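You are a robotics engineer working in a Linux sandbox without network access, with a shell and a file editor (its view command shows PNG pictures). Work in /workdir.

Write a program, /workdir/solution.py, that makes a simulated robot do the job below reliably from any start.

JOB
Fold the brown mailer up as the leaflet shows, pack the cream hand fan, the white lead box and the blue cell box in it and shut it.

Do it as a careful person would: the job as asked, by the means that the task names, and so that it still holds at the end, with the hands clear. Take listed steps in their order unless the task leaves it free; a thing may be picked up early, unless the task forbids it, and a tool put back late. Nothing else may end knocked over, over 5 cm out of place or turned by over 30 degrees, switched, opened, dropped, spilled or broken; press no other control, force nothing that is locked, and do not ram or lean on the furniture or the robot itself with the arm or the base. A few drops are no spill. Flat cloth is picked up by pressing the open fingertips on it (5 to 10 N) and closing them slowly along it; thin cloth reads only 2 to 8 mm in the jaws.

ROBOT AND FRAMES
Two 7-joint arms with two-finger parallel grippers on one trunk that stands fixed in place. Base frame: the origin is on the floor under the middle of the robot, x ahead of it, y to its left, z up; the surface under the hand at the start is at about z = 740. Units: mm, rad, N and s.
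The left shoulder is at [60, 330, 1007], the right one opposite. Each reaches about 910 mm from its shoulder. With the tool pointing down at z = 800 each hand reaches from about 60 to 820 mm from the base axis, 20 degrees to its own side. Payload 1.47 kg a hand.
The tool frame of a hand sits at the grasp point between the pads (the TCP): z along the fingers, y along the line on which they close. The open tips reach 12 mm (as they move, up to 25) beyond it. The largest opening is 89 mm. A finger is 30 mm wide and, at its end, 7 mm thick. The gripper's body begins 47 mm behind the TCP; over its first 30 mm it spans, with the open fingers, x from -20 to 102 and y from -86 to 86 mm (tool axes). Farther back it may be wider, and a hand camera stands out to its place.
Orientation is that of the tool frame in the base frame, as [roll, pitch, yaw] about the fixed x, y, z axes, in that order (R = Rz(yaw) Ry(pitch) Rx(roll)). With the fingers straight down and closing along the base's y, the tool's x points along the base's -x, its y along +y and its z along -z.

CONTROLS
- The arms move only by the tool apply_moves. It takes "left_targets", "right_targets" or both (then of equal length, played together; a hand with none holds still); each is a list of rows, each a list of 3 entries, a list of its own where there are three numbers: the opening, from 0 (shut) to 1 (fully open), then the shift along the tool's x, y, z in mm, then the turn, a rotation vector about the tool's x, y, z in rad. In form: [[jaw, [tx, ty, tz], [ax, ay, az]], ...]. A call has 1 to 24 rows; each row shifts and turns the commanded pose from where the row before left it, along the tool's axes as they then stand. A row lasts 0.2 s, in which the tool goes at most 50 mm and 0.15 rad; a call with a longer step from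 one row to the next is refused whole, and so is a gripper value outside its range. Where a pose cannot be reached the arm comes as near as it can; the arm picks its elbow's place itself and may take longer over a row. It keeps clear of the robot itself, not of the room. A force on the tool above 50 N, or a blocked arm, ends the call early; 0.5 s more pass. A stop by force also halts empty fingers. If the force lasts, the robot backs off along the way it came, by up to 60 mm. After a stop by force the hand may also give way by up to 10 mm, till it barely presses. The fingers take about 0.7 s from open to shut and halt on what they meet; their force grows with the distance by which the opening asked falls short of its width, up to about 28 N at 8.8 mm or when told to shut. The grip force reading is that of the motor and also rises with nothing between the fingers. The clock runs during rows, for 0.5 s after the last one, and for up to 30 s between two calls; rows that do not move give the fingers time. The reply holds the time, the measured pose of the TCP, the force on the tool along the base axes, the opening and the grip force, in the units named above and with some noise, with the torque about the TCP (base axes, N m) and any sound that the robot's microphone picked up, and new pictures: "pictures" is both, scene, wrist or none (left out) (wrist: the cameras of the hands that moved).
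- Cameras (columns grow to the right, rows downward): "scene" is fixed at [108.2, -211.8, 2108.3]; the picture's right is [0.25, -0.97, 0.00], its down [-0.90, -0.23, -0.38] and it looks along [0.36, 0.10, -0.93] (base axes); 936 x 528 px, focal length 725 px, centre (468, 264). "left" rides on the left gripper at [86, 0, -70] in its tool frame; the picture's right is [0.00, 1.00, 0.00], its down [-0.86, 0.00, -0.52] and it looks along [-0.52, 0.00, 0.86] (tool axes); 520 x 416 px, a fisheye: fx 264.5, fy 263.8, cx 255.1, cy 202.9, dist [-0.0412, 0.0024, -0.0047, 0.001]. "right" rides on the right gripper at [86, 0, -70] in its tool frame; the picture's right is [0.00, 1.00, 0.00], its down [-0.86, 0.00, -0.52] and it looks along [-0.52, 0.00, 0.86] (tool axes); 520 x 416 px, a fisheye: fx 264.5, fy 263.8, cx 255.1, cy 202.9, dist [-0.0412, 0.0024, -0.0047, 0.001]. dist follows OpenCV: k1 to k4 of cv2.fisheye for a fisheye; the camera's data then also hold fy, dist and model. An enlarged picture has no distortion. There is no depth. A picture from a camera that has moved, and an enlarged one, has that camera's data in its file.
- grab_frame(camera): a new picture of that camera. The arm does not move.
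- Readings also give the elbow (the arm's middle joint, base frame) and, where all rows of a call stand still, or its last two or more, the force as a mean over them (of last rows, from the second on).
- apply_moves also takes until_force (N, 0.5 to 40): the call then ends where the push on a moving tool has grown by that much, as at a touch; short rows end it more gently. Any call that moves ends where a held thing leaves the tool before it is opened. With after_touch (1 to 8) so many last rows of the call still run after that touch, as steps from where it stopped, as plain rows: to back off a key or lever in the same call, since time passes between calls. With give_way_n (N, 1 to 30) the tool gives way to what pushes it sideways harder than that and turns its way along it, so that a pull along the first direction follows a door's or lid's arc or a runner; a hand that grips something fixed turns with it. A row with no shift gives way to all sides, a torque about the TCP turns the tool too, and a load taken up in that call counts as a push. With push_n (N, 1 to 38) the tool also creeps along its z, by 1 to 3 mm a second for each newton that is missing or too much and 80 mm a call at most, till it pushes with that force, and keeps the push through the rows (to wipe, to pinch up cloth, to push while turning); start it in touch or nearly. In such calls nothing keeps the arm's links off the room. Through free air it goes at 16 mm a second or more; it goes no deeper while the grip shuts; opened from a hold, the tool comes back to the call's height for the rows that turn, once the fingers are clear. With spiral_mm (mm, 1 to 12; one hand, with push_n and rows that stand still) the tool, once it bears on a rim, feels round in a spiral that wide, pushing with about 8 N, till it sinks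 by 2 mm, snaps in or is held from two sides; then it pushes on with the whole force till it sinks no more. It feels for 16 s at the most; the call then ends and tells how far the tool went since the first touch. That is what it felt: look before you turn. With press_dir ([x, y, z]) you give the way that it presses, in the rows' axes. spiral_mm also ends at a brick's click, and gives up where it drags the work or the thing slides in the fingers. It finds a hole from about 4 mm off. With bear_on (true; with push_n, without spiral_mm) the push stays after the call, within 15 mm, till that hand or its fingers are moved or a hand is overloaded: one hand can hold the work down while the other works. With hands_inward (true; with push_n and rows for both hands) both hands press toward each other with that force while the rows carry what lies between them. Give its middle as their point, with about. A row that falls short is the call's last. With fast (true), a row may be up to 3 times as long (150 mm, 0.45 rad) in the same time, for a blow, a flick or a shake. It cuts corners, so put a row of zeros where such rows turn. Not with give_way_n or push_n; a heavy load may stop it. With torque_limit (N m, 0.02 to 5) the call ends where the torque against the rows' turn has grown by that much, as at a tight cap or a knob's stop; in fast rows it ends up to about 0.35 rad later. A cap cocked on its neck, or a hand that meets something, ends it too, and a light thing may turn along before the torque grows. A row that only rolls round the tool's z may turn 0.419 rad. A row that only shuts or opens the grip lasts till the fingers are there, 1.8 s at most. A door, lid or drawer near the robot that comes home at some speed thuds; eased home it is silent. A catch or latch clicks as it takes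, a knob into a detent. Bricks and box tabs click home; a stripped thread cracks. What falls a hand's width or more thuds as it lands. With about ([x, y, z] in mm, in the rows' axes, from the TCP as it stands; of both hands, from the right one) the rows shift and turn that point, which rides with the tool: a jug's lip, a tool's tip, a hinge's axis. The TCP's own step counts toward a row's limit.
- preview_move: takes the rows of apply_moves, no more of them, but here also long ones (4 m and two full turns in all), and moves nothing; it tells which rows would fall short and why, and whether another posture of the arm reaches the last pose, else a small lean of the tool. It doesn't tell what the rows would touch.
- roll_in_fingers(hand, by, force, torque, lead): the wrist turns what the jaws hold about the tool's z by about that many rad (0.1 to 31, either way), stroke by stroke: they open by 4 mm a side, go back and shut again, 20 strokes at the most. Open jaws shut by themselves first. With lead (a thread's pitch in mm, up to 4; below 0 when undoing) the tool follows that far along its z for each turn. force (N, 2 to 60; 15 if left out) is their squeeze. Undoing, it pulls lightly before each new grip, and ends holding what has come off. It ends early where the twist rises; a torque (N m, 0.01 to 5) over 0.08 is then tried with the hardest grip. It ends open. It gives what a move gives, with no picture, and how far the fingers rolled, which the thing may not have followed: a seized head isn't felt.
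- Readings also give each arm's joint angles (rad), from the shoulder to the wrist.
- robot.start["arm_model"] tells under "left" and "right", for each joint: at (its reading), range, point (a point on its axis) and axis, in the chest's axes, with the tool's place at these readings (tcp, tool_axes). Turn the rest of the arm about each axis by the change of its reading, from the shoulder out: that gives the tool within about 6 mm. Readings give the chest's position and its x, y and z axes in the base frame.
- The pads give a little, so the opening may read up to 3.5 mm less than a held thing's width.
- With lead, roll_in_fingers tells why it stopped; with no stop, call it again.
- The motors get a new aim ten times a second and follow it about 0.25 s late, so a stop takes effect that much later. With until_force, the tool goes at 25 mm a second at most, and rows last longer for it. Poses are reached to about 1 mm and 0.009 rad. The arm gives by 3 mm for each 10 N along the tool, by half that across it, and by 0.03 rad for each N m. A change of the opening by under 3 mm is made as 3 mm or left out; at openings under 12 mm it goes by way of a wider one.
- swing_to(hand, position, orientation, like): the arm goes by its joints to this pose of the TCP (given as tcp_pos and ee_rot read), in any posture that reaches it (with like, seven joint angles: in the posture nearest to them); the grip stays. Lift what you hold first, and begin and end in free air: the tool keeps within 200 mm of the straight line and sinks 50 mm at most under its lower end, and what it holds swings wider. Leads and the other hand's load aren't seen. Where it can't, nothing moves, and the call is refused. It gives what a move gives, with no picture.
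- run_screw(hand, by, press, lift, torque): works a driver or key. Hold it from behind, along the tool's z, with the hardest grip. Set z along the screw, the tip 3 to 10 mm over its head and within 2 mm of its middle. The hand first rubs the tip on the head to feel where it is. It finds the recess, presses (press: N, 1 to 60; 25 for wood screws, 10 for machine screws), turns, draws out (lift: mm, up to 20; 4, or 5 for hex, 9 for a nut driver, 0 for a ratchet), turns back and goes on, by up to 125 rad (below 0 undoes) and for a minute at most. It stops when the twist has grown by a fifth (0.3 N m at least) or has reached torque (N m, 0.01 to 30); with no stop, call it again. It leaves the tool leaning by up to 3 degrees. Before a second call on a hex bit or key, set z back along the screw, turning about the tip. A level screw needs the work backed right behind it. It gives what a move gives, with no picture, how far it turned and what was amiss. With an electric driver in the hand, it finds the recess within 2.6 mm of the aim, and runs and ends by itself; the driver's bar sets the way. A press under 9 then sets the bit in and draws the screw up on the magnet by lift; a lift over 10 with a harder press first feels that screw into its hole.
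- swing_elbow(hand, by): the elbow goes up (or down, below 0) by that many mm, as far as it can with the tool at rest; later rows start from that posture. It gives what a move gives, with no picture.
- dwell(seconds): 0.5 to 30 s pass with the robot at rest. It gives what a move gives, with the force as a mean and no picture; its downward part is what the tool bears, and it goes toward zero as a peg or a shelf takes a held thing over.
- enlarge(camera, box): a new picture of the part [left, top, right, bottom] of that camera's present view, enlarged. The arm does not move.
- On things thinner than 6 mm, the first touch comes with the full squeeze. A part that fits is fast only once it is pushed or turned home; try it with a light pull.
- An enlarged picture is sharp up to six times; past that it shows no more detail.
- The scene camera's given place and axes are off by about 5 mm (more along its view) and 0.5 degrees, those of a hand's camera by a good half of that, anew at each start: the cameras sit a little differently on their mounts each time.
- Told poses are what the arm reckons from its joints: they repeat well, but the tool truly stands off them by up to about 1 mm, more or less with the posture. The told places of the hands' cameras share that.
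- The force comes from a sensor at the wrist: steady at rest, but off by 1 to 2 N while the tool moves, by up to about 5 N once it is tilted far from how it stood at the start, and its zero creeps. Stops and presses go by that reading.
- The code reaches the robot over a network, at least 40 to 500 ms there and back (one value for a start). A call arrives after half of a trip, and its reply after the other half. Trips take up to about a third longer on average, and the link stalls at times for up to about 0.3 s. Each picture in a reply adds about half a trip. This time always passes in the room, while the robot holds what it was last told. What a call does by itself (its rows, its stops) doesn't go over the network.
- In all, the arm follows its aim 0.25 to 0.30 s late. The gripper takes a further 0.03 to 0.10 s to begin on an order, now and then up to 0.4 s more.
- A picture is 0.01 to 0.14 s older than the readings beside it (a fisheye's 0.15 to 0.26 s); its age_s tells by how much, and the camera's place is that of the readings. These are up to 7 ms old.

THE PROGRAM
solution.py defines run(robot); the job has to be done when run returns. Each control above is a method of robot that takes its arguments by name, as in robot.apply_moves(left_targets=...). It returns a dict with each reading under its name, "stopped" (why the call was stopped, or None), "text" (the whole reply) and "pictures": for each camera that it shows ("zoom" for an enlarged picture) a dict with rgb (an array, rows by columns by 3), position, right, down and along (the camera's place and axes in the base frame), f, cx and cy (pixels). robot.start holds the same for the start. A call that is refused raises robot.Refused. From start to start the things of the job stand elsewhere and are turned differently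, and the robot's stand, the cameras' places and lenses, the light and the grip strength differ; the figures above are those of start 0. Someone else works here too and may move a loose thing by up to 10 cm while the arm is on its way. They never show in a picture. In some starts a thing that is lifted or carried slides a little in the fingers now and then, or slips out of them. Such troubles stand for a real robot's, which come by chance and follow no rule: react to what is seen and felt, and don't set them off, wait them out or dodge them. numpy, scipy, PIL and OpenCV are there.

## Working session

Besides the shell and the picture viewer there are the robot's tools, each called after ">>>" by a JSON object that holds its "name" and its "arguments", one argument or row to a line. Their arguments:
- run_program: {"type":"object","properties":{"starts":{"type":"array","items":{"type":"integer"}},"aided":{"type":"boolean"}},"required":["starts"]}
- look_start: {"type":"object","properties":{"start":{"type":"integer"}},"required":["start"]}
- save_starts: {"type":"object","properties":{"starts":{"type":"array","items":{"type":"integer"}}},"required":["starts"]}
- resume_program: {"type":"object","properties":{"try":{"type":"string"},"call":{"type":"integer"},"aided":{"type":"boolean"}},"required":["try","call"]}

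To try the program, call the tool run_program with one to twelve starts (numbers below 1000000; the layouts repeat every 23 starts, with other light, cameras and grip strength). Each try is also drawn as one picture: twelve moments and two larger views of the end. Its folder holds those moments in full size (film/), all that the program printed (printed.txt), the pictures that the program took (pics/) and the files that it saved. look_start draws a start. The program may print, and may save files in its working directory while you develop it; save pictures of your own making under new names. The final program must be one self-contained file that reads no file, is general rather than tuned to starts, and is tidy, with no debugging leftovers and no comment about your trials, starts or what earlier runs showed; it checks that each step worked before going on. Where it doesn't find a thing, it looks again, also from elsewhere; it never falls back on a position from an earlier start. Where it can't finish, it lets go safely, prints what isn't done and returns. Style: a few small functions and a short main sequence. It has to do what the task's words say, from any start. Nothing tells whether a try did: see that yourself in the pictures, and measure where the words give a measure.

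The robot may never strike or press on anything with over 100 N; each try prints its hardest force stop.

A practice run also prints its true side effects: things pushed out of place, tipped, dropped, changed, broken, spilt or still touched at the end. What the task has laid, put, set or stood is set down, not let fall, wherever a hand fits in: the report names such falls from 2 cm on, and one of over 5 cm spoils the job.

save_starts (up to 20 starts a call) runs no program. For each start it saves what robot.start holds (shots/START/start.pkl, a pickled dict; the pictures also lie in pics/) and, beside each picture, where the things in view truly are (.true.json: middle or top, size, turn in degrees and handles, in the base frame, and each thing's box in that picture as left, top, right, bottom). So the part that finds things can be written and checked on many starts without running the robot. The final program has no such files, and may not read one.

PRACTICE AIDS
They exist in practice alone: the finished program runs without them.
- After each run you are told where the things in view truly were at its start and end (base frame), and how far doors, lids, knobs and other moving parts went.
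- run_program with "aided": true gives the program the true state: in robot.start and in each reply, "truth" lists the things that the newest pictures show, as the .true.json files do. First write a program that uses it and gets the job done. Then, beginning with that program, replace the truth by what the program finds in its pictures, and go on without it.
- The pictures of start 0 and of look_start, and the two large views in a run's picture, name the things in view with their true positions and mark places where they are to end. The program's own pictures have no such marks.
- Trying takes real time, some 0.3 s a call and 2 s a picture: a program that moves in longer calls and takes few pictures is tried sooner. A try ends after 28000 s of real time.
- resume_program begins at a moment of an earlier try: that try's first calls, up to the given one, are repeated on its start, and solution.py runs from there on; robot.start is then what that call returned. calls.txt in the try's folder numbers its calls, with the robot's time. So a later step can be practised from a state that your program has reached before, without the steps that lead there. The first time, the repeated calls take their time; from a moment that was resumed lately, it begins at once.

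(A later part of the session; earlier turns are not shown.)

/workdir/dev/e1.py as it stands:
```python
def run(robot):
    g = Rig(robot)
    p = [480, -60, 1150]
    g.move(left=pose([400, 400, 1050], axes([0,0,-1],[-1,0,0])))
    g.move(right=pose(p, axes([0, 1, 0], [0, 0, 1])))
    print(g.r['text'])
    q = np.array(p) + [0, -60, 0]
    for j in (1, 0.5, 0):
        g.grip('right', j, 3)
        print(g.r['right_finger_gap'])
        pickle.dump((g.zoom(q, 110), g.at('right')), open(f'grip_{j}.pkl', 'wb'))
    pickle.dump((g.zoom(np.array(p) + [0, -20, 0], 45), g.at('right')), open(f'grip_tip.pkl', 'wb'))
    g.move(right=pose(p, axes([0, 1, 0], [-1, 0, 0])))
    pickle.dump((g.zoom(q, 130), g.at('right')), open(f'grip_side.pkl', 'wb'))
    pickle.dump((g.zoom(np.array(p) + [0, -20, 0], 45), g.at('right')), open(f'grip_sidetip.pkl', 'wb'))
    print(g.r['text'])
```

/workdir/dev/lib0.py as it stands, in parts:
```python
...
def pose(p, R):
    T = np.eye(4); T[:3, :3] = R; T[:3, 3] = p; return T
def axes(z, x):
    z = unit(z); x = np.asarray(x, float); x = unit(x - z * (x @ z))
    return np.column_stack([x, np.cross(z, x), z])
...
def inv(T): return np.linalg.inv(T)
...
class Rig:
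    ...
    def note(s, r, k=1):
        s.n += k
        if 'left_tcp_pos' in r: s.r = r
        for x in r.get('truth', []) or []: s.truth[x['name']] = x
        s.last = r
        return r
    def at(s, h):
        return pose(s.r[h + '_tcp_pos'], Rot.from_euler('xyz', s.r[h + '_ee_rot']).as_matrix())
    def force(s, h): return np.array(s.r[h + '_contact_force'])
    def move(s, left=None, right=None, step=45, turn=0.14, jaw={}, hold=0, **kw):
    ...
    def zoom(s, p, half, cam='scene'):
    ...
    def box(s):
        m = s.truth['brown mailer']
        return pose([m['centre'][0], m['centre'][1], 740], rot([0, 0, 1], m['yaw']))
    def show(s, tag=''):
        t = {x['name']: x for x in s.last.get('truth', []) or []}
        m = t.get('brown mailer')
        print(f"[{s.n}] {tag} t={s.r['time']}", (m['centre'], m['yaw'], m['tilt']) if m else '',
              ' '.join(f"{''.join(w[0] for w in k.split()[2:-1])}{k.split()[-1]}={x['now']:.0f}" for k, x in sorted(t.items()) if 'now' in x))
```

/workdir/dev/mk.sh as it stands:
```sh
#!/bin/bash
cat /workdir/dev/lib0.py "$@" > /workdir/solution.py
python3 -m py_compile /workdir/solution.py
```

>>> {"name": "run_program", "arguments": {
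  "starts": [5],
  "aided": true
}}

```text
start 5: the program ran to its end; ended at 13 s after 12 calls; force stops 0; side effects: none; picture: runs/004_start5/film.png
truly, at the start (base frame, mm): brown mailer middle [514.0, 52.0, 741.0], turned -69.0 degrees; cream hand fan middle [646.0, 377.0, 761.0], turned -78.0 degrees; brown mailer inside top [518.0, 54.0, 743.0], turned -69.0 degrees; white lead box middle [451.0, -251.0, 750.0], turned 117.0 degrees; blue cell box middle [658.0, -346.0, 751.0], turned -169.0 degrees; brown mailer left wall top middle [445.0, 229.0, 741.0], turned to 0.0 degrees (shut 90.0, open 0.0); brown mailer left outer wall middle [458.0, 194.0, 741.0], turned to 0.0 degrees (shut 90.0, open 0.0); brown mailer left inner wall middle [432.0, 263.0, 741.0], turned to 0.0 degrees (shut 90.0, open 0.0); brown mailer left front ear middle [358.0, 152.0, 741.0], turned to -0.0 degrees (shut 90.0, open 0.0); brown mailer right front ear middle [467.0, -127.0, 741.0], turned to -0.0 degrees (shut 90.0, open 0.0); brown mailer left back ear middle [561.0, 232.0, 741.0], turned to 0.0 degrees (shut 90.0, open 0.0); brown mailer right wall top middle [583.0, -125.0, 741.0], turned to 0.0 degrees (shut 90.0, open 0.0); brown mailer right inner wall middle [596.0, -159.0, 741.0], turned to 0.0 degrees (shut 90.0, open 0.0); brown mailer right outer wall middle [569.0, -90.0, 741.0], turned to 0.0 degrees (shut 90.0, open 0.0); brown mailer front wall middle [411.0, 12.0, 741.0], turned to 0.0 degrees (shut 90.0, open 0.0); brown mailer back wall middle [617.0, 92.0, 741.0], turned to -0.0 degrees (shut 90.0, open 0.0)
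truly, at the end (base frame, mm): brown mailer middle [514.0, 52.0, 741.0], turned -69.0 degrees; cream hand fan middle [646.0, 377.0, 761.0], turned -78.0 degrees; brown mailer inside top [518.0, 54.0, 743.0], turned -69.0 degrees; white lead box middle [451.0, -251.0, 750.0], turned 117.0 degrees; blue cell box middle [658.0, -346.0, 751.0], turned -169.0 degrees; brown mailer left inner wall middle [432.0, 263.0, 741.0], turned to 0.0 degrees (shut 90.0, open 0.0); brown mailer left wall top middle [445.0, 229.0, 741.0], turned to 0.0 degrees (shut 90.0, open 0.0); brown mailer left outer wall middle [458.0, 194.0, 741.0], turned to 0.0 degrees (shut 90.0, open 0.0); brown mailer left back ear middle [561.0, 232.0, 741.0], turned to 0.0 degrees (shut 90.0, open 0.0); brown mailer left front ear middle [358.0, 152.0, 741.0], turned to -0.0 degrees (shut 90.0, open 0.0); brown mailer right front ear middle [467.0, -127.0, 741.0], turned to -0.0 degrees (shut 90.0, open 0.0); brown mailer right outer wall middle [569.0, -90.0, 741.0], turned to 0.0 degrees (shut 90.0, open 0.0); brown mailer front wall middle [411.0, 12.0, 741.0], turned to 0.0 degrees (shut 90.0, open 0.0); brown mailer right wall top middle [583.0, -125.0, 741.0], turned to 0.0 degrees (shut 90.0, open 0.0); brown mailer left lid wing middle [672.0, 257.0, 741.0], turned to 0.0 degrees (shut 90.0, open 0.0); brown mailer right inner wall middle [596.0, -159.0, 741.0], turned to 0.0 degrees (shut 90.0, open 0.0)
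truly, parts that move: brown mailer left wall top turns from 90 (shut) to 0 (open) degrees: 0 at the start, 0 to 0 on the way, 0 at the end; brown mailer left outer wall turns from 90 (shut) to 0 (open) degrees: 0 at the start, 0 to 0 on the way, 0 at the end; brown mailer left inner wall turns from 90 (shut) to 0 (open) degrees: 0 at the start, 0 to 0 on the way, 0 at the end; brown mailer left front ear turns from 90 (shut) to 0 (open) degrees: -0 at the start, -0 to -0 on the way, -0 at the end; brown mailer right front ear turns from 90 (shut) to 0 (open) degrees: -0 at the start, -0 to -0 on the way, -0 at the end; brown mailer left back ear turns from 90 (shut) to 0 (open) degrees: 0 at the start, 0 to 0 on the way, 0 at the end; brown mailer right wall top turns from 90 (shut) to 0 (open) degrees: 0 at the start, 0 to 0 on the way, 0 at the end; brown mailer right inner wall turns from 90 (shut) to 0 (open) degrees: 0 at the start, 0 to 0 on the way, 0 at the end
time: 5.2
left_tcp_pos: [399.7, 400.3, 1049.4]
left_ee_rot: [-3.142, 0.0, 3.142]
left_contact_force: [-0.1, 0.0, 0.0]
left_wrist_torque: [0.0, -0.01, 0.01]
left_finger_gap: 88.8
left_grasp_force: 0.1
left_joint angles: [0.599, -0.579, -0.614, 2.224, -0.325, 1.419, -3.026]
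left_elbow: [-26.2, 424.9, 1276.3]
right_tcp_pos: [479.5, -59.6, 1150.6]
right_ee_rot: [-2.585, -1.571, 1.014]
right_contact_force: [-0.1, 0.3, 0.4]
right_wrist_torque: [-0.09, -0.01, -0.03]
right_finger_gap: 88.8
right_grasp_force: 0.1
right_joint angles: [1.648, -0.681, -1.272, 2.246, 1.176, 0.894, -2.028]
right_elbow: [123.3, -498.2, 1244.0]
right joints allow a turn about the tool's z of: [5.061, -2.443]
chest position: [-0.0, -0.1, 1007.2]
chest axes: [[1.0, 0.0, 0.0], [0.0, 1.0, 0.0], [0.0, 0.0, 1.0]]
88.8
44.4
0.0
time: 13.2
left_tcp_pos: [399.6, 400.3, 1049.4]
left_ee_rot: [-3.142, 0.0, 3.142]
left_contact_force: [-0.2, -0.1, 0.2]
left_wrist_torque: [0.02, -0.03, 0.01]
left_finger_gap: 88.8
left_grasp_force: 0.1
left_joint angles: [0.597, -0.581, -0.614, 2.224, -0.325, 1.419, -3.026]
left_elbow: [-26.2, 424.9, 1276.3]
right_tcp_pos: [479.8, -59.8, 1150.6]
right_ee_rot: [1.572, 0.005, -3.141]
right_contact_force: [0.3, 0.3, 0.4]
right_wrist_torque: [-0.09, -0.01, 0.04]
right_finger_gap: 0.0
right_grasp_force: 21.1
right_joint angles: [1.869, -1.302, -1.25, 2.332, 0.337, 0.461, -3.061]
right_elbow: [189.1, -581.0, 1100.9]
right joints allow a turn about the tool's z of: [6.283, -0.873]
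chest position: [-0.0, -0.1, 1007.2]
chest axes: [[1.0, 0.0, 0.0], [0.0, 1.0, 0.0], [0.0, 0.0, 1.0]]
```

```bash
cd /workdir; ls . runs/004_start5; cat > dev/gripview.py <<'EOF'
import pickle,cv2,numpy as np,sys,glob
D='runs/004_start5/'
def proj(c,P):
    d=P-c['position']; z=d@c['along']
    return np.stack([c['cx']+c['f']*(d@c['right'])/z, c['cy']+c['f']*(d@c['down'])/z],-1)
def ortho(name,ax,zr,wr,s):
    c,T=pickle.load(open(glob.glob(D+'**/'+name,recursive=True)[0],'rb'))
    z,w=np.meshgrid(np.arange(zr[0],zr[1],1/s),np.arange(wr[0],wr[1],1/s))
    P=T[:3,3]+z[...,None]*T[:3,2]+w[...,None]*T[:3,ax]
    uv=proj(c,P).astype(np.float32)
    im=cv2.remap(c['rgb'],uv[...,0],uv[...,1],cv2.INTER_LINEAR)
    im=(255*(im/255.)**0.55).astype(np.uint8)[:,:,::-1].copy()
    for a in range(int(np.ceil(zr[0]/20)*20),zr[1],20):
        x=int((a-zr[0])*s); cv2.line(im,(x,0),(x,im.shape[0]),(0,255,255) if a==0 else (0,160,160),1); cv2.putText(im,str(a),(x+2,12),0,0.4,(0,255,255),1)
    for a in range(int(np.ceil(wr[0]/20)*20),wr[1],20):
        x=int((a-wr[0])*s); cv2.line(im,(0,x),(im.shape[1],x),(0,160,160),1); cv2.putText(im,str(a),(2,x-2),0,0.4,(0,255,255),1)
    return im
a=[ortho(n,1,(-200,40),(-100,100),3.5) for n in('grip_1.pkl','grip_0.5.pkl','grip_0.pkl')]
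a.append(ortho('grip_side.pkl',0,(-200,40),(-70,130),3.5))
cv2.imwrite('dev/g1.png',np.vstack([np.hstack(a[:2]),np.hstack(a[2:])]))
cv2.imwrite('dev/g2.png',np.hstack([ortho('grip_tip.pkl',1,(-65,25),(-45,45),10),ortho('grip_sidetip.pkl',0,(-65,25),(-45,45),10)]))
EOF
python3 dev/gripview.py
```

```text
.:
__pycache__
dev
pics
runs
shots
solution.py
start0

runs/004_start5:
calls.txt
film
film.png
grip_0.5.pkl
grip_0.pkl
grip_1.pkl
grip_side.pkl
grip_sidetip.pkl
grip_tip.pkl
pics
printed.txt
solution.py
```

View /workdir/dev/g1.png

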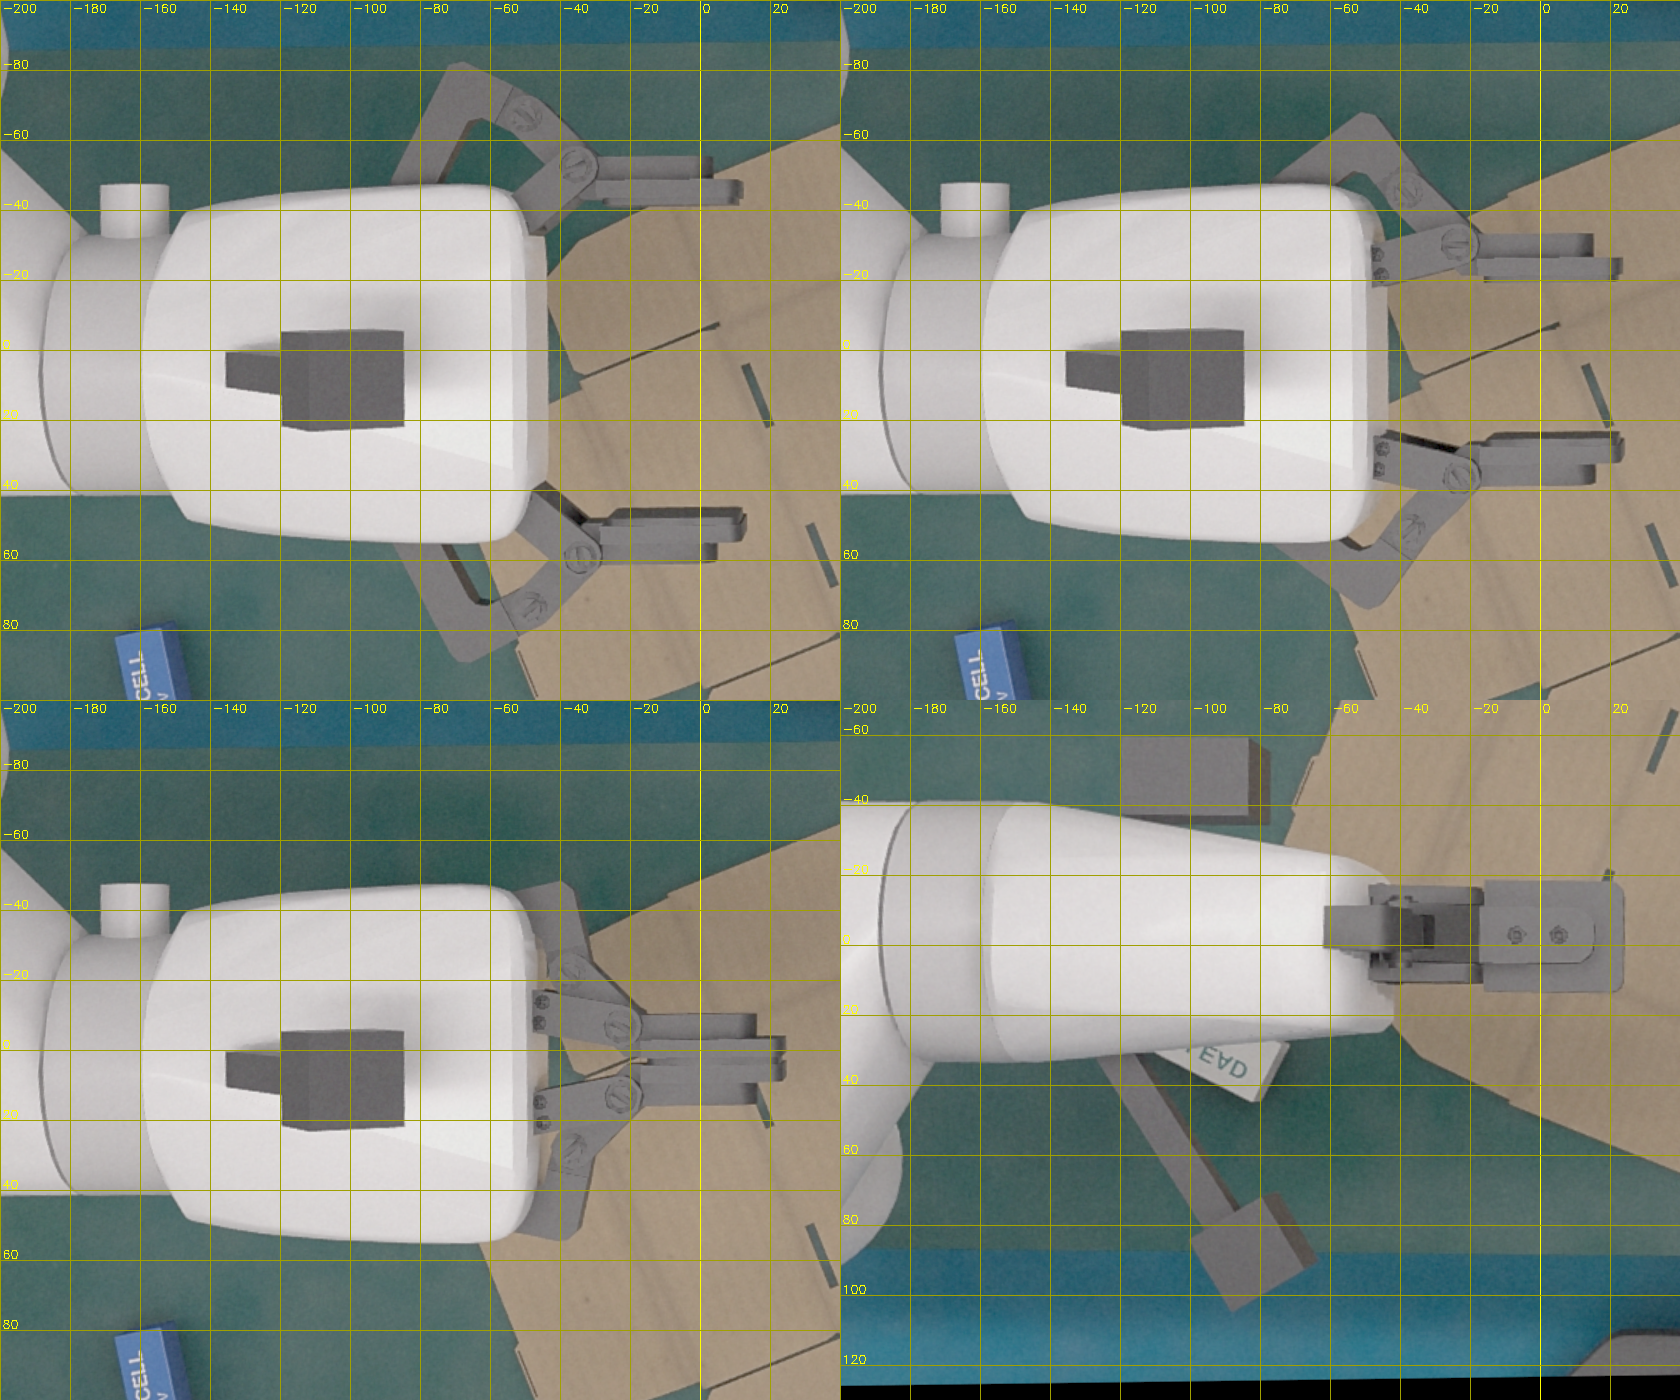

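View /workdir/dev/g2.png

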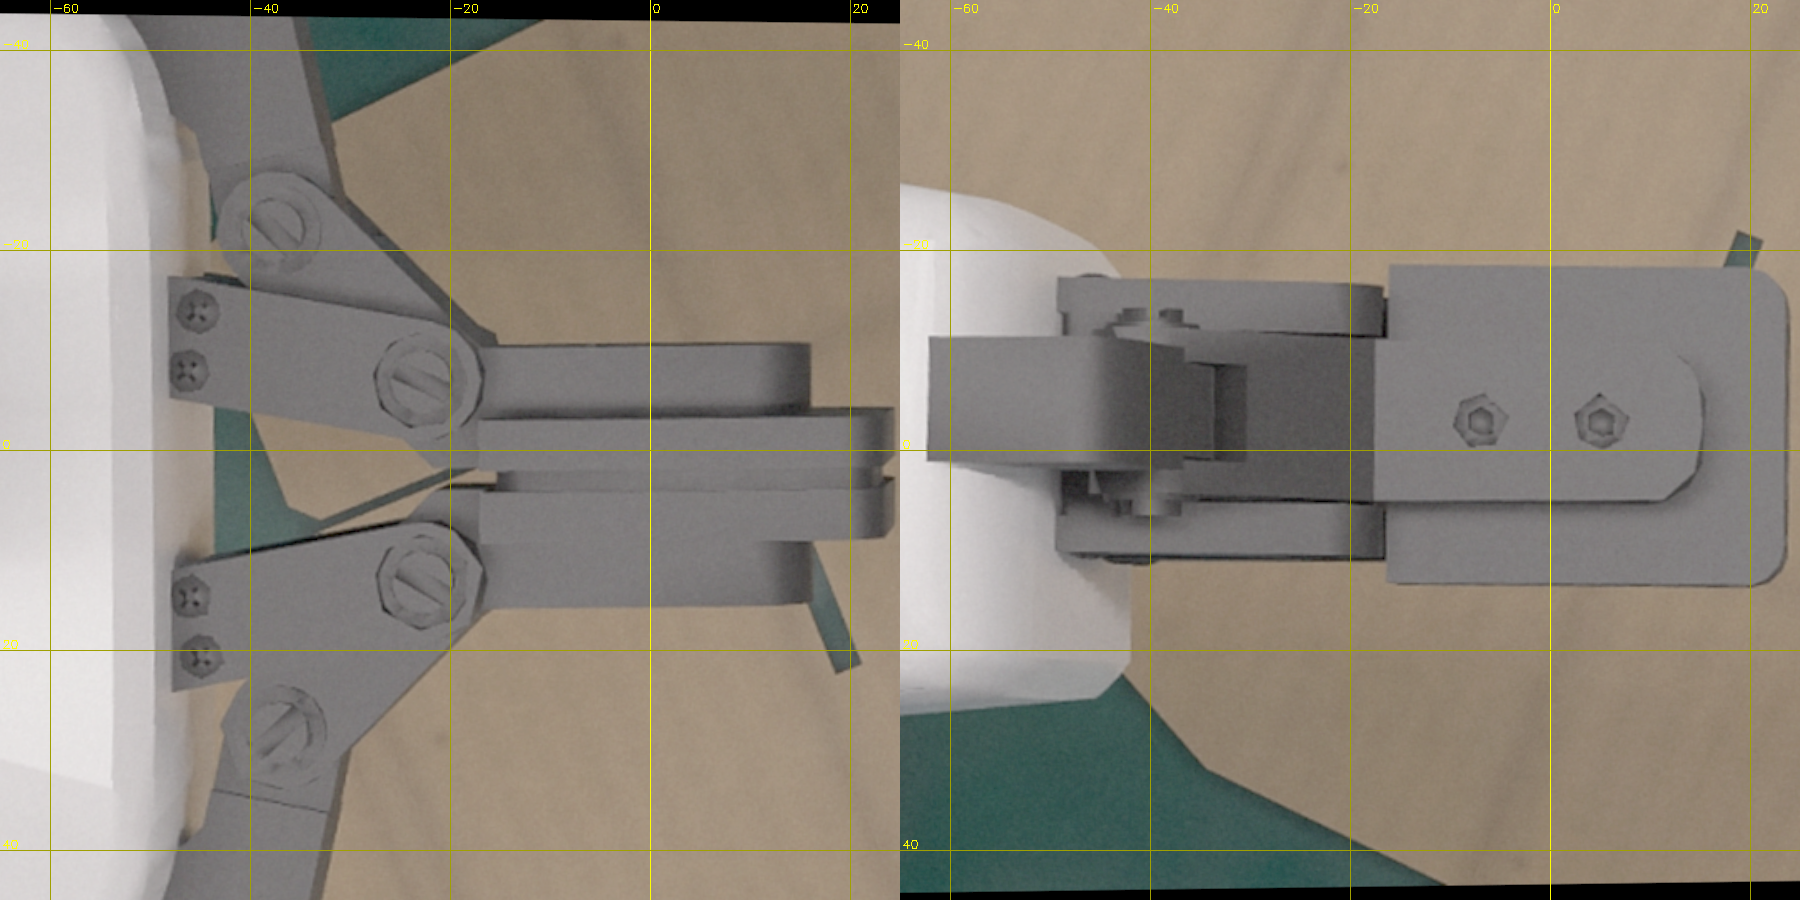

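```bash
cd /workdir; cat > dev/blankview.py <<'EOF'
import json,cv2,numpy as np
c=json.load(open('runs/003_start5/pics/006_zoom.json')); im=cv2.imread('runs/003_start5/pics/006_zoom.png')
c={k:np.array(v) for k,v in c.items()}
a=np.radians(-69); R=np.array([[np.cos(a),-np.sin(a),0],[np.sin(a),np.cos(a),0],[0,0,1]])
s=2.6
u,v=np.meshgrid(np.arange(-290,290,1/s),np.arange(380,-170,-1/s))
P=np.array([514,52,742])+np.stack([u,v,0*u],-1)@R.T
d=P-c['position']; z=d@c['along']
o=cv2.remap(im,(c['cx']+c['f']*(d@c['right'])/z).astype('f'),(c['cy']+c['f']*(d@c['down'])/z).astype('f'),cv2.INTER_CUBIC)
for k in range(-250,290,50):
    x=int((k+290)*s); cv2.line(o,(x,0),(x,o.shape[0]),(0,200,200),1); cv2.putText(o,str(k),(x+2,14),0,0.5,(0,255,255),1)
for k in range(-150,380,50):
    y=int((380-k)*s); cv2.line(o,(0,y),(o.shape[1],y),(0,200,200),1); cv2.putText(o,str(k),(2,y-2),0,0.5,(0,255,255),1)
cv2.imwrite('dev/blank.png',o)
EOF
python3 dev/blankview.py
cat > dev/e2.py <<'EOF'
TIP = 24.5
def run(robot):
    g = Rig(robot); B = g.box()
    def P(u, v, z, x=(0, -1, 0), zd=(0, 0, -1)):
        R = axes(zd, x); return B @ pose(np.array([u, v, z]) - TIP * R[:, 2], R)
    def F(h): return B[:3, :3].T @ g.force(h)
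    def loc(h):
        T = inv(B) @ g.at(h); return T[:3, 3] + TIP * T[:3, 2]
    xl = (-1, -1, 0)
    g.move(left=P(-70, 50, 60, xl), right=P(60, -160, 60), jaw=dict(left=0, right=0))
    g.move(left=P(-70, 50, 12, xl), right=P(60, -160, 10))
    g.move(left=P(-70, 50, -5, xl), until_force=3); print('left touch', loc('left'), F('left'))
    g.move(left=g.cmd['left'], push_n=12, bear_on=True, hold=5); print('left press', loc('left'), F('left')); print(g.r['text'])
    g.move(right=P(60, -165, 10))
    g.move(right=P(60, -165, -5), until_force=2); print('right touch', loc('right'), F('right'))
    z0 = 0.7
    g.move(right=P(60, -165, z0)); print('right', loc('right'), F('right'))
    g.move(right=P(60, -150, z0), until_force=3); print('edge', loc('right'), F('right'))
    v0 = loc('right')[1]
    L = -76.4 - (v0 + 15.5)
    print('L', L)
    def arc(a, dl=0): 
        a = np.radians(a); return P(60, -76.4 - (L + dl) * np.cos(a) - 15.5, z0 + (L + dl) * np.sin(a))
    for a in (5, 10, 20):
        g.move(right=arc(a, -1), step=3, hold=2); print(a, loc('right'), F('right'))
        g.zoom(B[:3, 3], 220); g.show()
    def push(a, z=40):
        return P(60, -76.4 - z / np.tan(np.radians(a)) - 15.5 - 1.5, z + 1.5)
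    for top in (60, 90, 120, 140):
        for a in range(45 if top == 60 else top - 30, top + 1, 15):
            g.move(right=push(a, 35), step=10, hold=2); print(a, loc('right'), F('right'))
        g.zoom(B[:3, 3], 220); g.show('pushed')
        g.move(right=P(60, -165, 35), step=20)
        g.zoom(B[:3, 3], 220); g.show('released')
        g.note(robot.dwell(seconds=10))
        g.zoom(B[:3, 3], 220); g.show('later')
        g.move(right=P(60, -165, 15), step=20)
EOF
dev/mk.sh dev/e2.py
```

```text
(no output)
```

>>> {"name": "run_program", "arguments": {
  "starts": [5],
  "aided": true
}}

```text
start 5: the program ran to its end; ended at 89 s after 49 calls; force stops 0; side effects: mailer is still touched; picture: runs/005_start5/film.png
truly, at the start (base frame, mm): brown mailer middle [514.0, 52.0, 741.0], turned -69.0 degrees; cream hand fan middle [646.0, 377.0, 761.0], turned -78.0 degrees; brown mailer inside top [518.0, 54.0, 743.0], turned -69.0 degrees; white lead box middle [451.0, -251.0, 750.0], turned 117.0 degrees; blue cell box middle [658.0, -346.0, 751.0], turned -169.0 degrees; brown mailer left wall top middle [445.0, 229.0, 741.0], turned to 0.0 degrees (shut 90.0, open 0.0); brown mailer left outer wall middle [458.0, 194.0, 741.0], turned to 0.0 degrees (shut 90.0, open 0.0); brown mailer left inner wall middle [432.0, 263.0, 741.0], turned to 0.0 degrees (shut 90.0, open 0.0); brown mailer left front ear middle [358.0, 152.0, 741.0], turned to -0.0 degrees (shut 90.0, open 0.0); brown mailer right front ear middle [467.0, -127.0, 741.0], turned to -0.0 degrees (shut 90.0, open 0.0); brown mailer left back ear middle [561.0, 232.0, 741.0], turned to 0.0 degrees (shut 90.0, open 0.0); brown mailer right wall top middle [583.0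, -125.0, 741.0], turned to 0.0 degrees (shut 90.0, open 0.0); brown mailer right inner wall middle [596.0, -159.0, 741.0], turned to 0.0 degrees (shut 90.0, open 0.0); brown mailer right outer wall middle [569.0, -90.0, 741.0], turned to 0.0 degrees (shut 90.0, open 0.0); brown mailer front wall middle [411.0, 12.0, 741.0], turned to 0.0 degrees (shut 90.0, open 0.0); brown mailer back wall middle [617.0, 92.0, 741.0], turned to -0.0 degrees (shut 90.0, open 0.0)
truly, at the end (base frame, mm): brown mailer middle [517.0, 52.0, 741.0], turned -68.0 degrees; cream hand fan middle [646.0, 377.0, 761.0], turned -78.0 degrees; brown mailer inside top [521.0, 53.0, 743.0], turned -68.0 degrees; white lead box middle [451.0, -251.0, 750.0], turned 117.0 degrees; blue cell box middle [658.0, -346.0, 751.0], turned -169.0 degrees; brown mailer front wall middle [415.0, 10.0, 742.0], turned to 0.1 degrees (shut 90.0, open 0.0); brown mailer back wall middle [620.0, 93.0, 741.0], turned to 0.0 degrees (shut 90.0, open 0.0); brown mailer left outer wall middle [460.0, 193.0, 741.0], turned to 0.0 degrees (shut 90.0, open 0.0); brown mailer left back ear middle [562.0, 232.0, 742.0], turned to 0.0 degrees (shut 90.0, open 0.0); brown mailer right front ear middle [472.0, -128.0, 742.0], turned to -0.0 degrees (shut 90.0, open 0.0); brown mailer left wall top middle [446.0, 228.0, 742.0], turned to -0.0 degrees (shut 90.0, open 0.0); brown mailer left inner wall middle [432.0, 262.0, 742.0], turned to -0.0 degrees (shut 90.0, open 0.0); brown mailer left front ear middle [360.0, 150.0, 742.0], turned to -0.0 degrees (shut 90.0, open 0.0); brown mailer lid middle [721.0, 134.0, 742.0], turned to -0.0 degrees (shut 90.0, open 0.0); brown mailer left lid wing middle [673.0, 258.0,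 741.0], turned to 0.0 degrees (shut 90.0, open 0.0); brown mailer right outer wall middle [574.0, -90.0, 742.0], turned to 0.0 degrees (shut 90.0, open 0.0)
truly, parts that move: brown mailer left wall top turns from 90 (shut) to 0 (open) degrees: 0 at the start, 0 to 0 on the way, -0 at the end; brown mailer left outer wall turns from 90 (shut) to 0 (open) degrees: 0 at the start, 0 to 0 on the way, 0 at the end; brown mailer left inner wall turns from 90 (shut) to 0 (open) degrees: 0 at the start, 0 to 0 on the way, -0 at the end; brown mailer left front ear turns from 90 (shut) to 0 (open) degrees: -0 at the start, -0 to -0 on the way, -0 at the end; brown mailer right front ear turns from 90 (shut) to 0 (open) degrees: -0 at the start, -0 to -0 on the way, -0 at the end; brown mailer left back ear turns from 90 (shut) to 0 (open) degrees: 0 at the start, 0 to 0 on the way, 0 at the end; brown mailer right wall top turns from 90 (shut) to 0 (open) degrees: 0 at the start, 0 to 0 on the way, -0 at the end; brown mailer right inner wall turns from 90 (shut) to 0 (open) degrees: 0 at the start, 0 to 0 on the way, 0 at the end
 -68.0, 0) bwall=0 fwall=0 lbear=0 lfear=0 liwall=-0 llwing=0 lowall=0 lwtop=-0 lid=-0 rfear=0 rowall=0
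20 [  59.8 -154.2   23. ] [-0.4  0.5  0.4]
[14]  t=17.1 ([517.0, 52.0, 741.0], -68.0, 0) bwall=0 fwall=0 lbear=0 lfear=0 liwall=-0 llwing=0 lowall=0 lwtop=-0 lid=-0 rfear=0 rowall=0
45 [  59.3 -129.4   36.5] [-0.4 -0.1  0.4]
60 [  59.2 -114.6   36.5] [-0.1  0.1  0.2]
[17] pushed t=20.2 ([517.0, 52.0, 741.0], -68.0, 0) bwall=0 fwall=0 lbear=0 lfear=0 liwall=-0 llwing=0 lowall=0 lwtop=-0 lid=-0 rfear=0 rowall=0
[19] released t=21.5 ([517.0, 52.0, 741.0], -68.0, 0) bwall=0 fwall=0 lbear=0 lfear=0 liwall=-0 llwing=0 lowall=0 lwtop=-0 lid=-0 rfear=0 rowall=0
[21] later t=32.2 ([517.0, 52.0, 741.0], -68.0, 0) bwall=0 fwall=0 lbear=0 lfear=0 liwall=-0 llwing=0 lowall=0 lwtop=-0 lid=-0 rfear=0 rowall=0
60 [  59.8 -114.7   36.7] [ 0.1 -0.4  0.3]
75 [  59.5 -103.5   36.6] [-0.4  0.   0.3]
90 [ 59.2 -94.2  36.3] [-0.3  0.2  0.5]
[26] pushed t=38.0 ([517.0, 52.0, 741.0], -68.0, 0) bwall=0 fwall=0 lbear=0 lfear=0 liwall=-0 lowall=0 lwtop=-0 lid=-0 rfear=0 rowall=0 rwtop=-0
[28] released t=39.5 ([517.0, 52.0, 741.0], -68.0, 0) bwall=0 fwall=0 lbear=0 lfear=0 liwall=-0 llwing=0 lowall=0 lwtop=-0 lid=-0 rfear=0 rowall=0
[30] later t=50.2 ([517.0, 52.0, 741.0], -68.0, 0) bwall=0 fwall=0 lbear=0 lfear=-0 liwall=-0 llwing=0 lowall=0 lwtop=-0 lid=-0 rfear=0 rowall=0
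90 [ 59.5 -94.1  36.9] [-0.4 -0.1  0.4]
105 [ 59.1 -84.9  36.2] [-0.4 -0.   0.2]
120 [ 59.5 -74.   36.6] [-0.  -0.3  0.5]
[35] pushed t=56.3 ([517.0, 52.0, 741.0], -68.0, 0) bwall=0 fwall=0 lbear=0 lfear=-0 liwall=-0 lowall=0 lwtop=-0 lid=-0 rfear=-0 rowall=0 rwtop=-0
[37] released t=58.1 ([517.0, 52.0, 741.0], -68.0, 0) bwall=0 fwall=0 lbear=0 lfear=-0 liwall=-0 llwing=0 lowall=0 lwtop=-0 lid=-0 rfear=-0 rowall=0
[39] later t=68.7 ([517.0, 52.0, 741.0], -68.0, 0) bwall=0 fwall=0 lbear=0 lfear=-0 liwall=-0 llwing=0 lowall=0 lwtop=-0 lid=-0 rfear=-0 rowall=0
110 [ 59.2 -81.5  35.9] [-0.1  0.   0.5]
125 [ 59.8 -69.2  36.6] [-0.1 -0.3  0.4]
140 [ 59.6 -52.2  36.7] [-0.  -0.1  0.3]
[44] pushed t=75.3 ([517.0, 52.0, 741.0], -68.0, 0) bwall=0 fwall=0 lbear=0 lfear=-0 liwall=-0 lowall=0 lwtop=-0 lid=-0 rfear=-0 rowall=0 rwtop=-0
[46] released t=77.4 ([517.0, 52.0, 741.0], -68.0, 0) bwall=0 fwall=0 lbear=0 lfear=-0 liwall=-0 llwing=0 lowall=0 lwtop=-0 lid=-0 rfear=-0 rowall=0
[48] later t=88.0 ([517.0, 52.0, 741.0], -68.0, 0) bwall=0 fwall=0 lbear=0 lfear=-0 liwall=-0 llwing=0 lowall=0 lwtop=-0 lid=-0 rfear=-0 rowall=0
```

View /workdir/dev/blank.png

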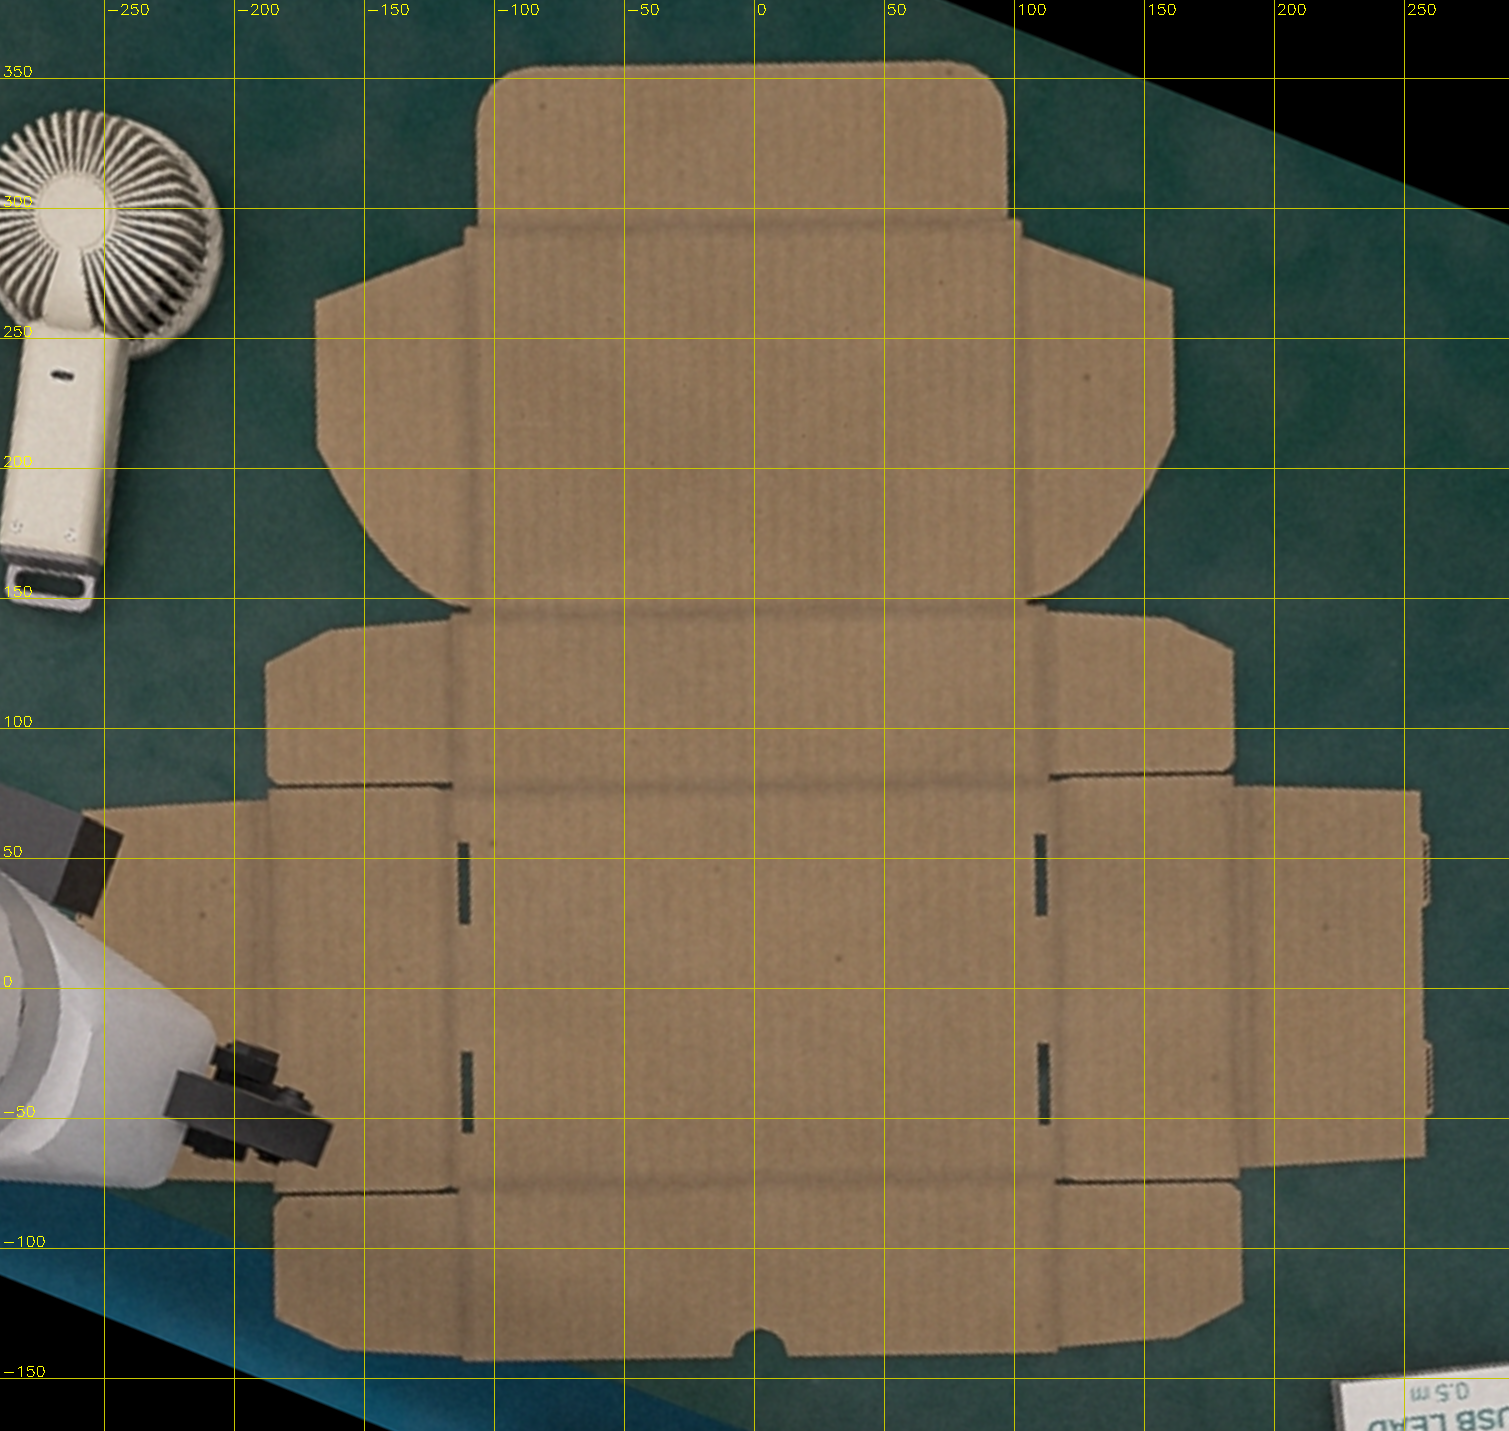

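```bash
cd /workdir; head -42 runs/005_start5/printed.txt | cut -c1-300; ls runs/005_start5/pics
```

```text
STOPPED 3 stopped in row 1 (left hand): the force on the tool changed by as much as was asked; the commanded pose now lies on the row's line, as far along as the tool got
left touch [-69.5  50.7   2.9] [ 0.  -0.5  1. ]
left press [-69.5  50.8   2.7] [-3.2 -3.1 11.9]
time: 7.8
left_tcp_pos: [536.5, 135.0, 767.2]
left_ee_rot: [3.138, 0.0, 2.724]
left_contact_force: [-4.0, 1.9, 11.9]
left_mean force: [-3.64, 1.91, 11.12]
left_still pressing with: 12
left_wrist_torque: [0.1, 0.08, 0.01]
left_finger_gap: 0.0
left_grasp_force: 21.9
left_joint angles: [0.112, 0.475, 0.283, 2.058, -0.223, 0.635, -3.012]
left_elbow: [236.0, 295.1, 1244.1]
right_tcp_pos: [385.6, -61.2, 774.5]
right_ee_rot: [3.138, 0.002, -2.775]
right_contact_force: [0.0, 0.1, 0.1]
right_mean force: [0.04, 0.06, 0.25]
right_wrist_torque: [-0.02, -0.01, 0.0]
right_finger_gap: 0.0
right_grasp_force: 18.9
right_joint angles: [1.381, 0.269, -0.663, 2.417, 0.333, 0.532, -3.065]
right_elbow: [113.9, -221.0, 1278.9]
left joints allow a turn about the tool's z of: [0.524, -6.283]
chest position: [-0.3, -0.1, 1007.2]
chest axes: [[1.0, 0.0, 0.0003], [0.0, 1.0, 0.0], [-0.0003, 0.0, 1.0]]
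STOPPED 6 stopped in row 1 (right hand): the force on the tool changed by as much as was asked; the commanded pose now lies on the row's line, as far along as the tool got
right touch [  59.1 -165.8    0. ] [-0.2  0.3  0.6]
right [  59.9 -164.    -0.1] [-0.1  0.   0.4]
STOPPED 8 stopped in row 1 (right hand): the force on the tool changed by as much as was asked; the commanded pose now lies on the row's line, as far along as the tool got
edge [  60.9 -158.     0.1] [-0.1  0.5  0.6]
L 66.11266549846465
5 [  59.5 -157.4    6.9] [-0.2  0.2  0.5]
[10]  t=13.6 ([517.0, 52.0, 741.0], -68.0, 0) bwall=0 fwall=0 lbear=0 lfear=0 liwall=-0 llwing=0 lowall=0 lwtop=-0 lid=-0 rfear=0 rowall=0
10 [  59.9 -156.8   12.6] [-0.3  0.1  0.4]
[12]  t=15.2 ([517.0, 52.0, 741.0], -68.0, 0) bwall=0 fwall=0 lbear=0 lfear=0 liwall=-0 llwing=0 lowall=0 lwtop=-0 lid=-0 rfear=0 rowall=0
20 [  59.8 -154.2   23. ] [-0.4  0.5  0.4]
[14]  t=17.1 ([517.0, 52.0, 741.0], -68.0, 0) bwall=0 fwall=0 lbear=0 lfear=0 liwall=-0 llwing=0 lowall=0 lwtop=-0 lid=-0 rfear=0 rowall=0
45 [  59.3 -129.4   36.5] [-0.4 -0.1  0.4]
60 [  59.2 -114.6   36.5] [-0.1  0.1  0.2]
[17] pushed t=20.2 ([517.0, 52.0, 741.0], -68.0, 0) bwall=0 fwall=0 lbear=0 lfear=0 liwall=-0 llwing=0 lowall=0 lwtop=-0 lid=-0 rfear=0 rowall=0
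[19] released t=21.5 ([517.0, 52.0, 741.0], -68.0, 0) bwall=0 fwall=0 lbear=0 lfear=0 liwall=-0 llwing=0 lowall=0 lwtop=-0 lid=-0 rfear=0 rowall=0
000_left.json
000_left.png
000_right.json
000_right.png
000_scene.json
000_scene.png
012_zoom.json
012_zoom.png
014_zoom.json
014_zoom.png
017_zoom.json
017_zoom.png
020_zoom.json
020_zoom.png
022_zoom.json
022_zoom.png
025_zoom.json
025_zoom.png
031_zoom.json
031_zoom.png
033_zoom.json
033_zoom.png
036_zoom.json
036_zoom.png
042_zoom.json
042_zoom.png
044_zoom.json
044_zoom.png
047_zoom.json
047_zoom.png
053_zoom.json
053_zoom.png
055_zoom.json
055_zoom.png
058_zoom.json
058_zoom.png
```

```bash
cd /workdir; cat > dev/e2.py <<'EOF'
TIP = 24.5
def run(robot):
    g = Rig(robot); B = g.box()
    def P(u, v, z, x=(0, -1, 0), zd=(0, 0, -1)):
        R = axes(zd, x); return B @ pose(np.array([u, v, z]) - TIP * R[:, 2], R)
    def F(h): return B[:3, :3].T @ g.force(h)
    def loc(h):
        T = inv(B) @ g.at(h); return T[:3, 3] + TIP * T[:3, 2]
    xl = (-1, 0, 0); U = 30
    g.move(left=P(U, 50, 60, xl), right=P(U, -170, 60), jaw=dict(left=0, right=0))
    g.move(left=P(U, 50, 8, xl), right=P(U, -166, 5))
    g.move(left=g.cmd['left'], push_n=20, bear_on=True, hold=8); print('left press', loc('left'), F('left'))
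    z0 = 0.8
    g.move(right=P(U, -166, z0)); print('right', loc('right'), F('right'))
    for v in (-161, -160, -159, -158.5, -158, -157.5, -157, -156):
        g.move(right=P(U, v, z0), hold=1); print('edge', v, loc('right'), F('right'), F('left'))
        if F('right')[1] < -4: break
    L = -76.4 - (v + 15.5)
    print('L', L)
    def arc(a, dl=0): 
        a = np.radians(a); return P(U, -76.4 - (L + dl) * np.cos(a) - 15.5, z0 + (L + dl) * np.sin(a))
    for a in (3, 6, 10, 20, 30):
        g.move(right=arc(a, 0), step=3, hold=2); print(a, loc('right'), F('right'))
        g.zoom(B[:3, 3], 220); g.show()
    def push(a, z=40):
        return P(U, -76.4 - z / np.tan(np.radians(a)) - 15.5 - 1.5, z + 1.5)
    for top in (60, 90, 120, 140):
        for a in range(45 if top == 60 else top - 30, top + 1, 15):
            g.move(right=push(a, 30), step=10, hold=2); print(a, loc('right'), F('right'))
        g.zoom(B[:3, 3], 220); g.show('pushed')
        g.move(right=P(U, -165, 30), step=20)
        g.zoom(B[:3, 3], 220); g.show('released')
        g.note(robot.dwell(seconds=10))
        g.zoom(B[:3, 3], 220); g.show('later')
        g.move(right=P(U, -165, 10), step=20)
EOF
dev/mk.sh dev/e2.py
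```

```text
(no output)
```

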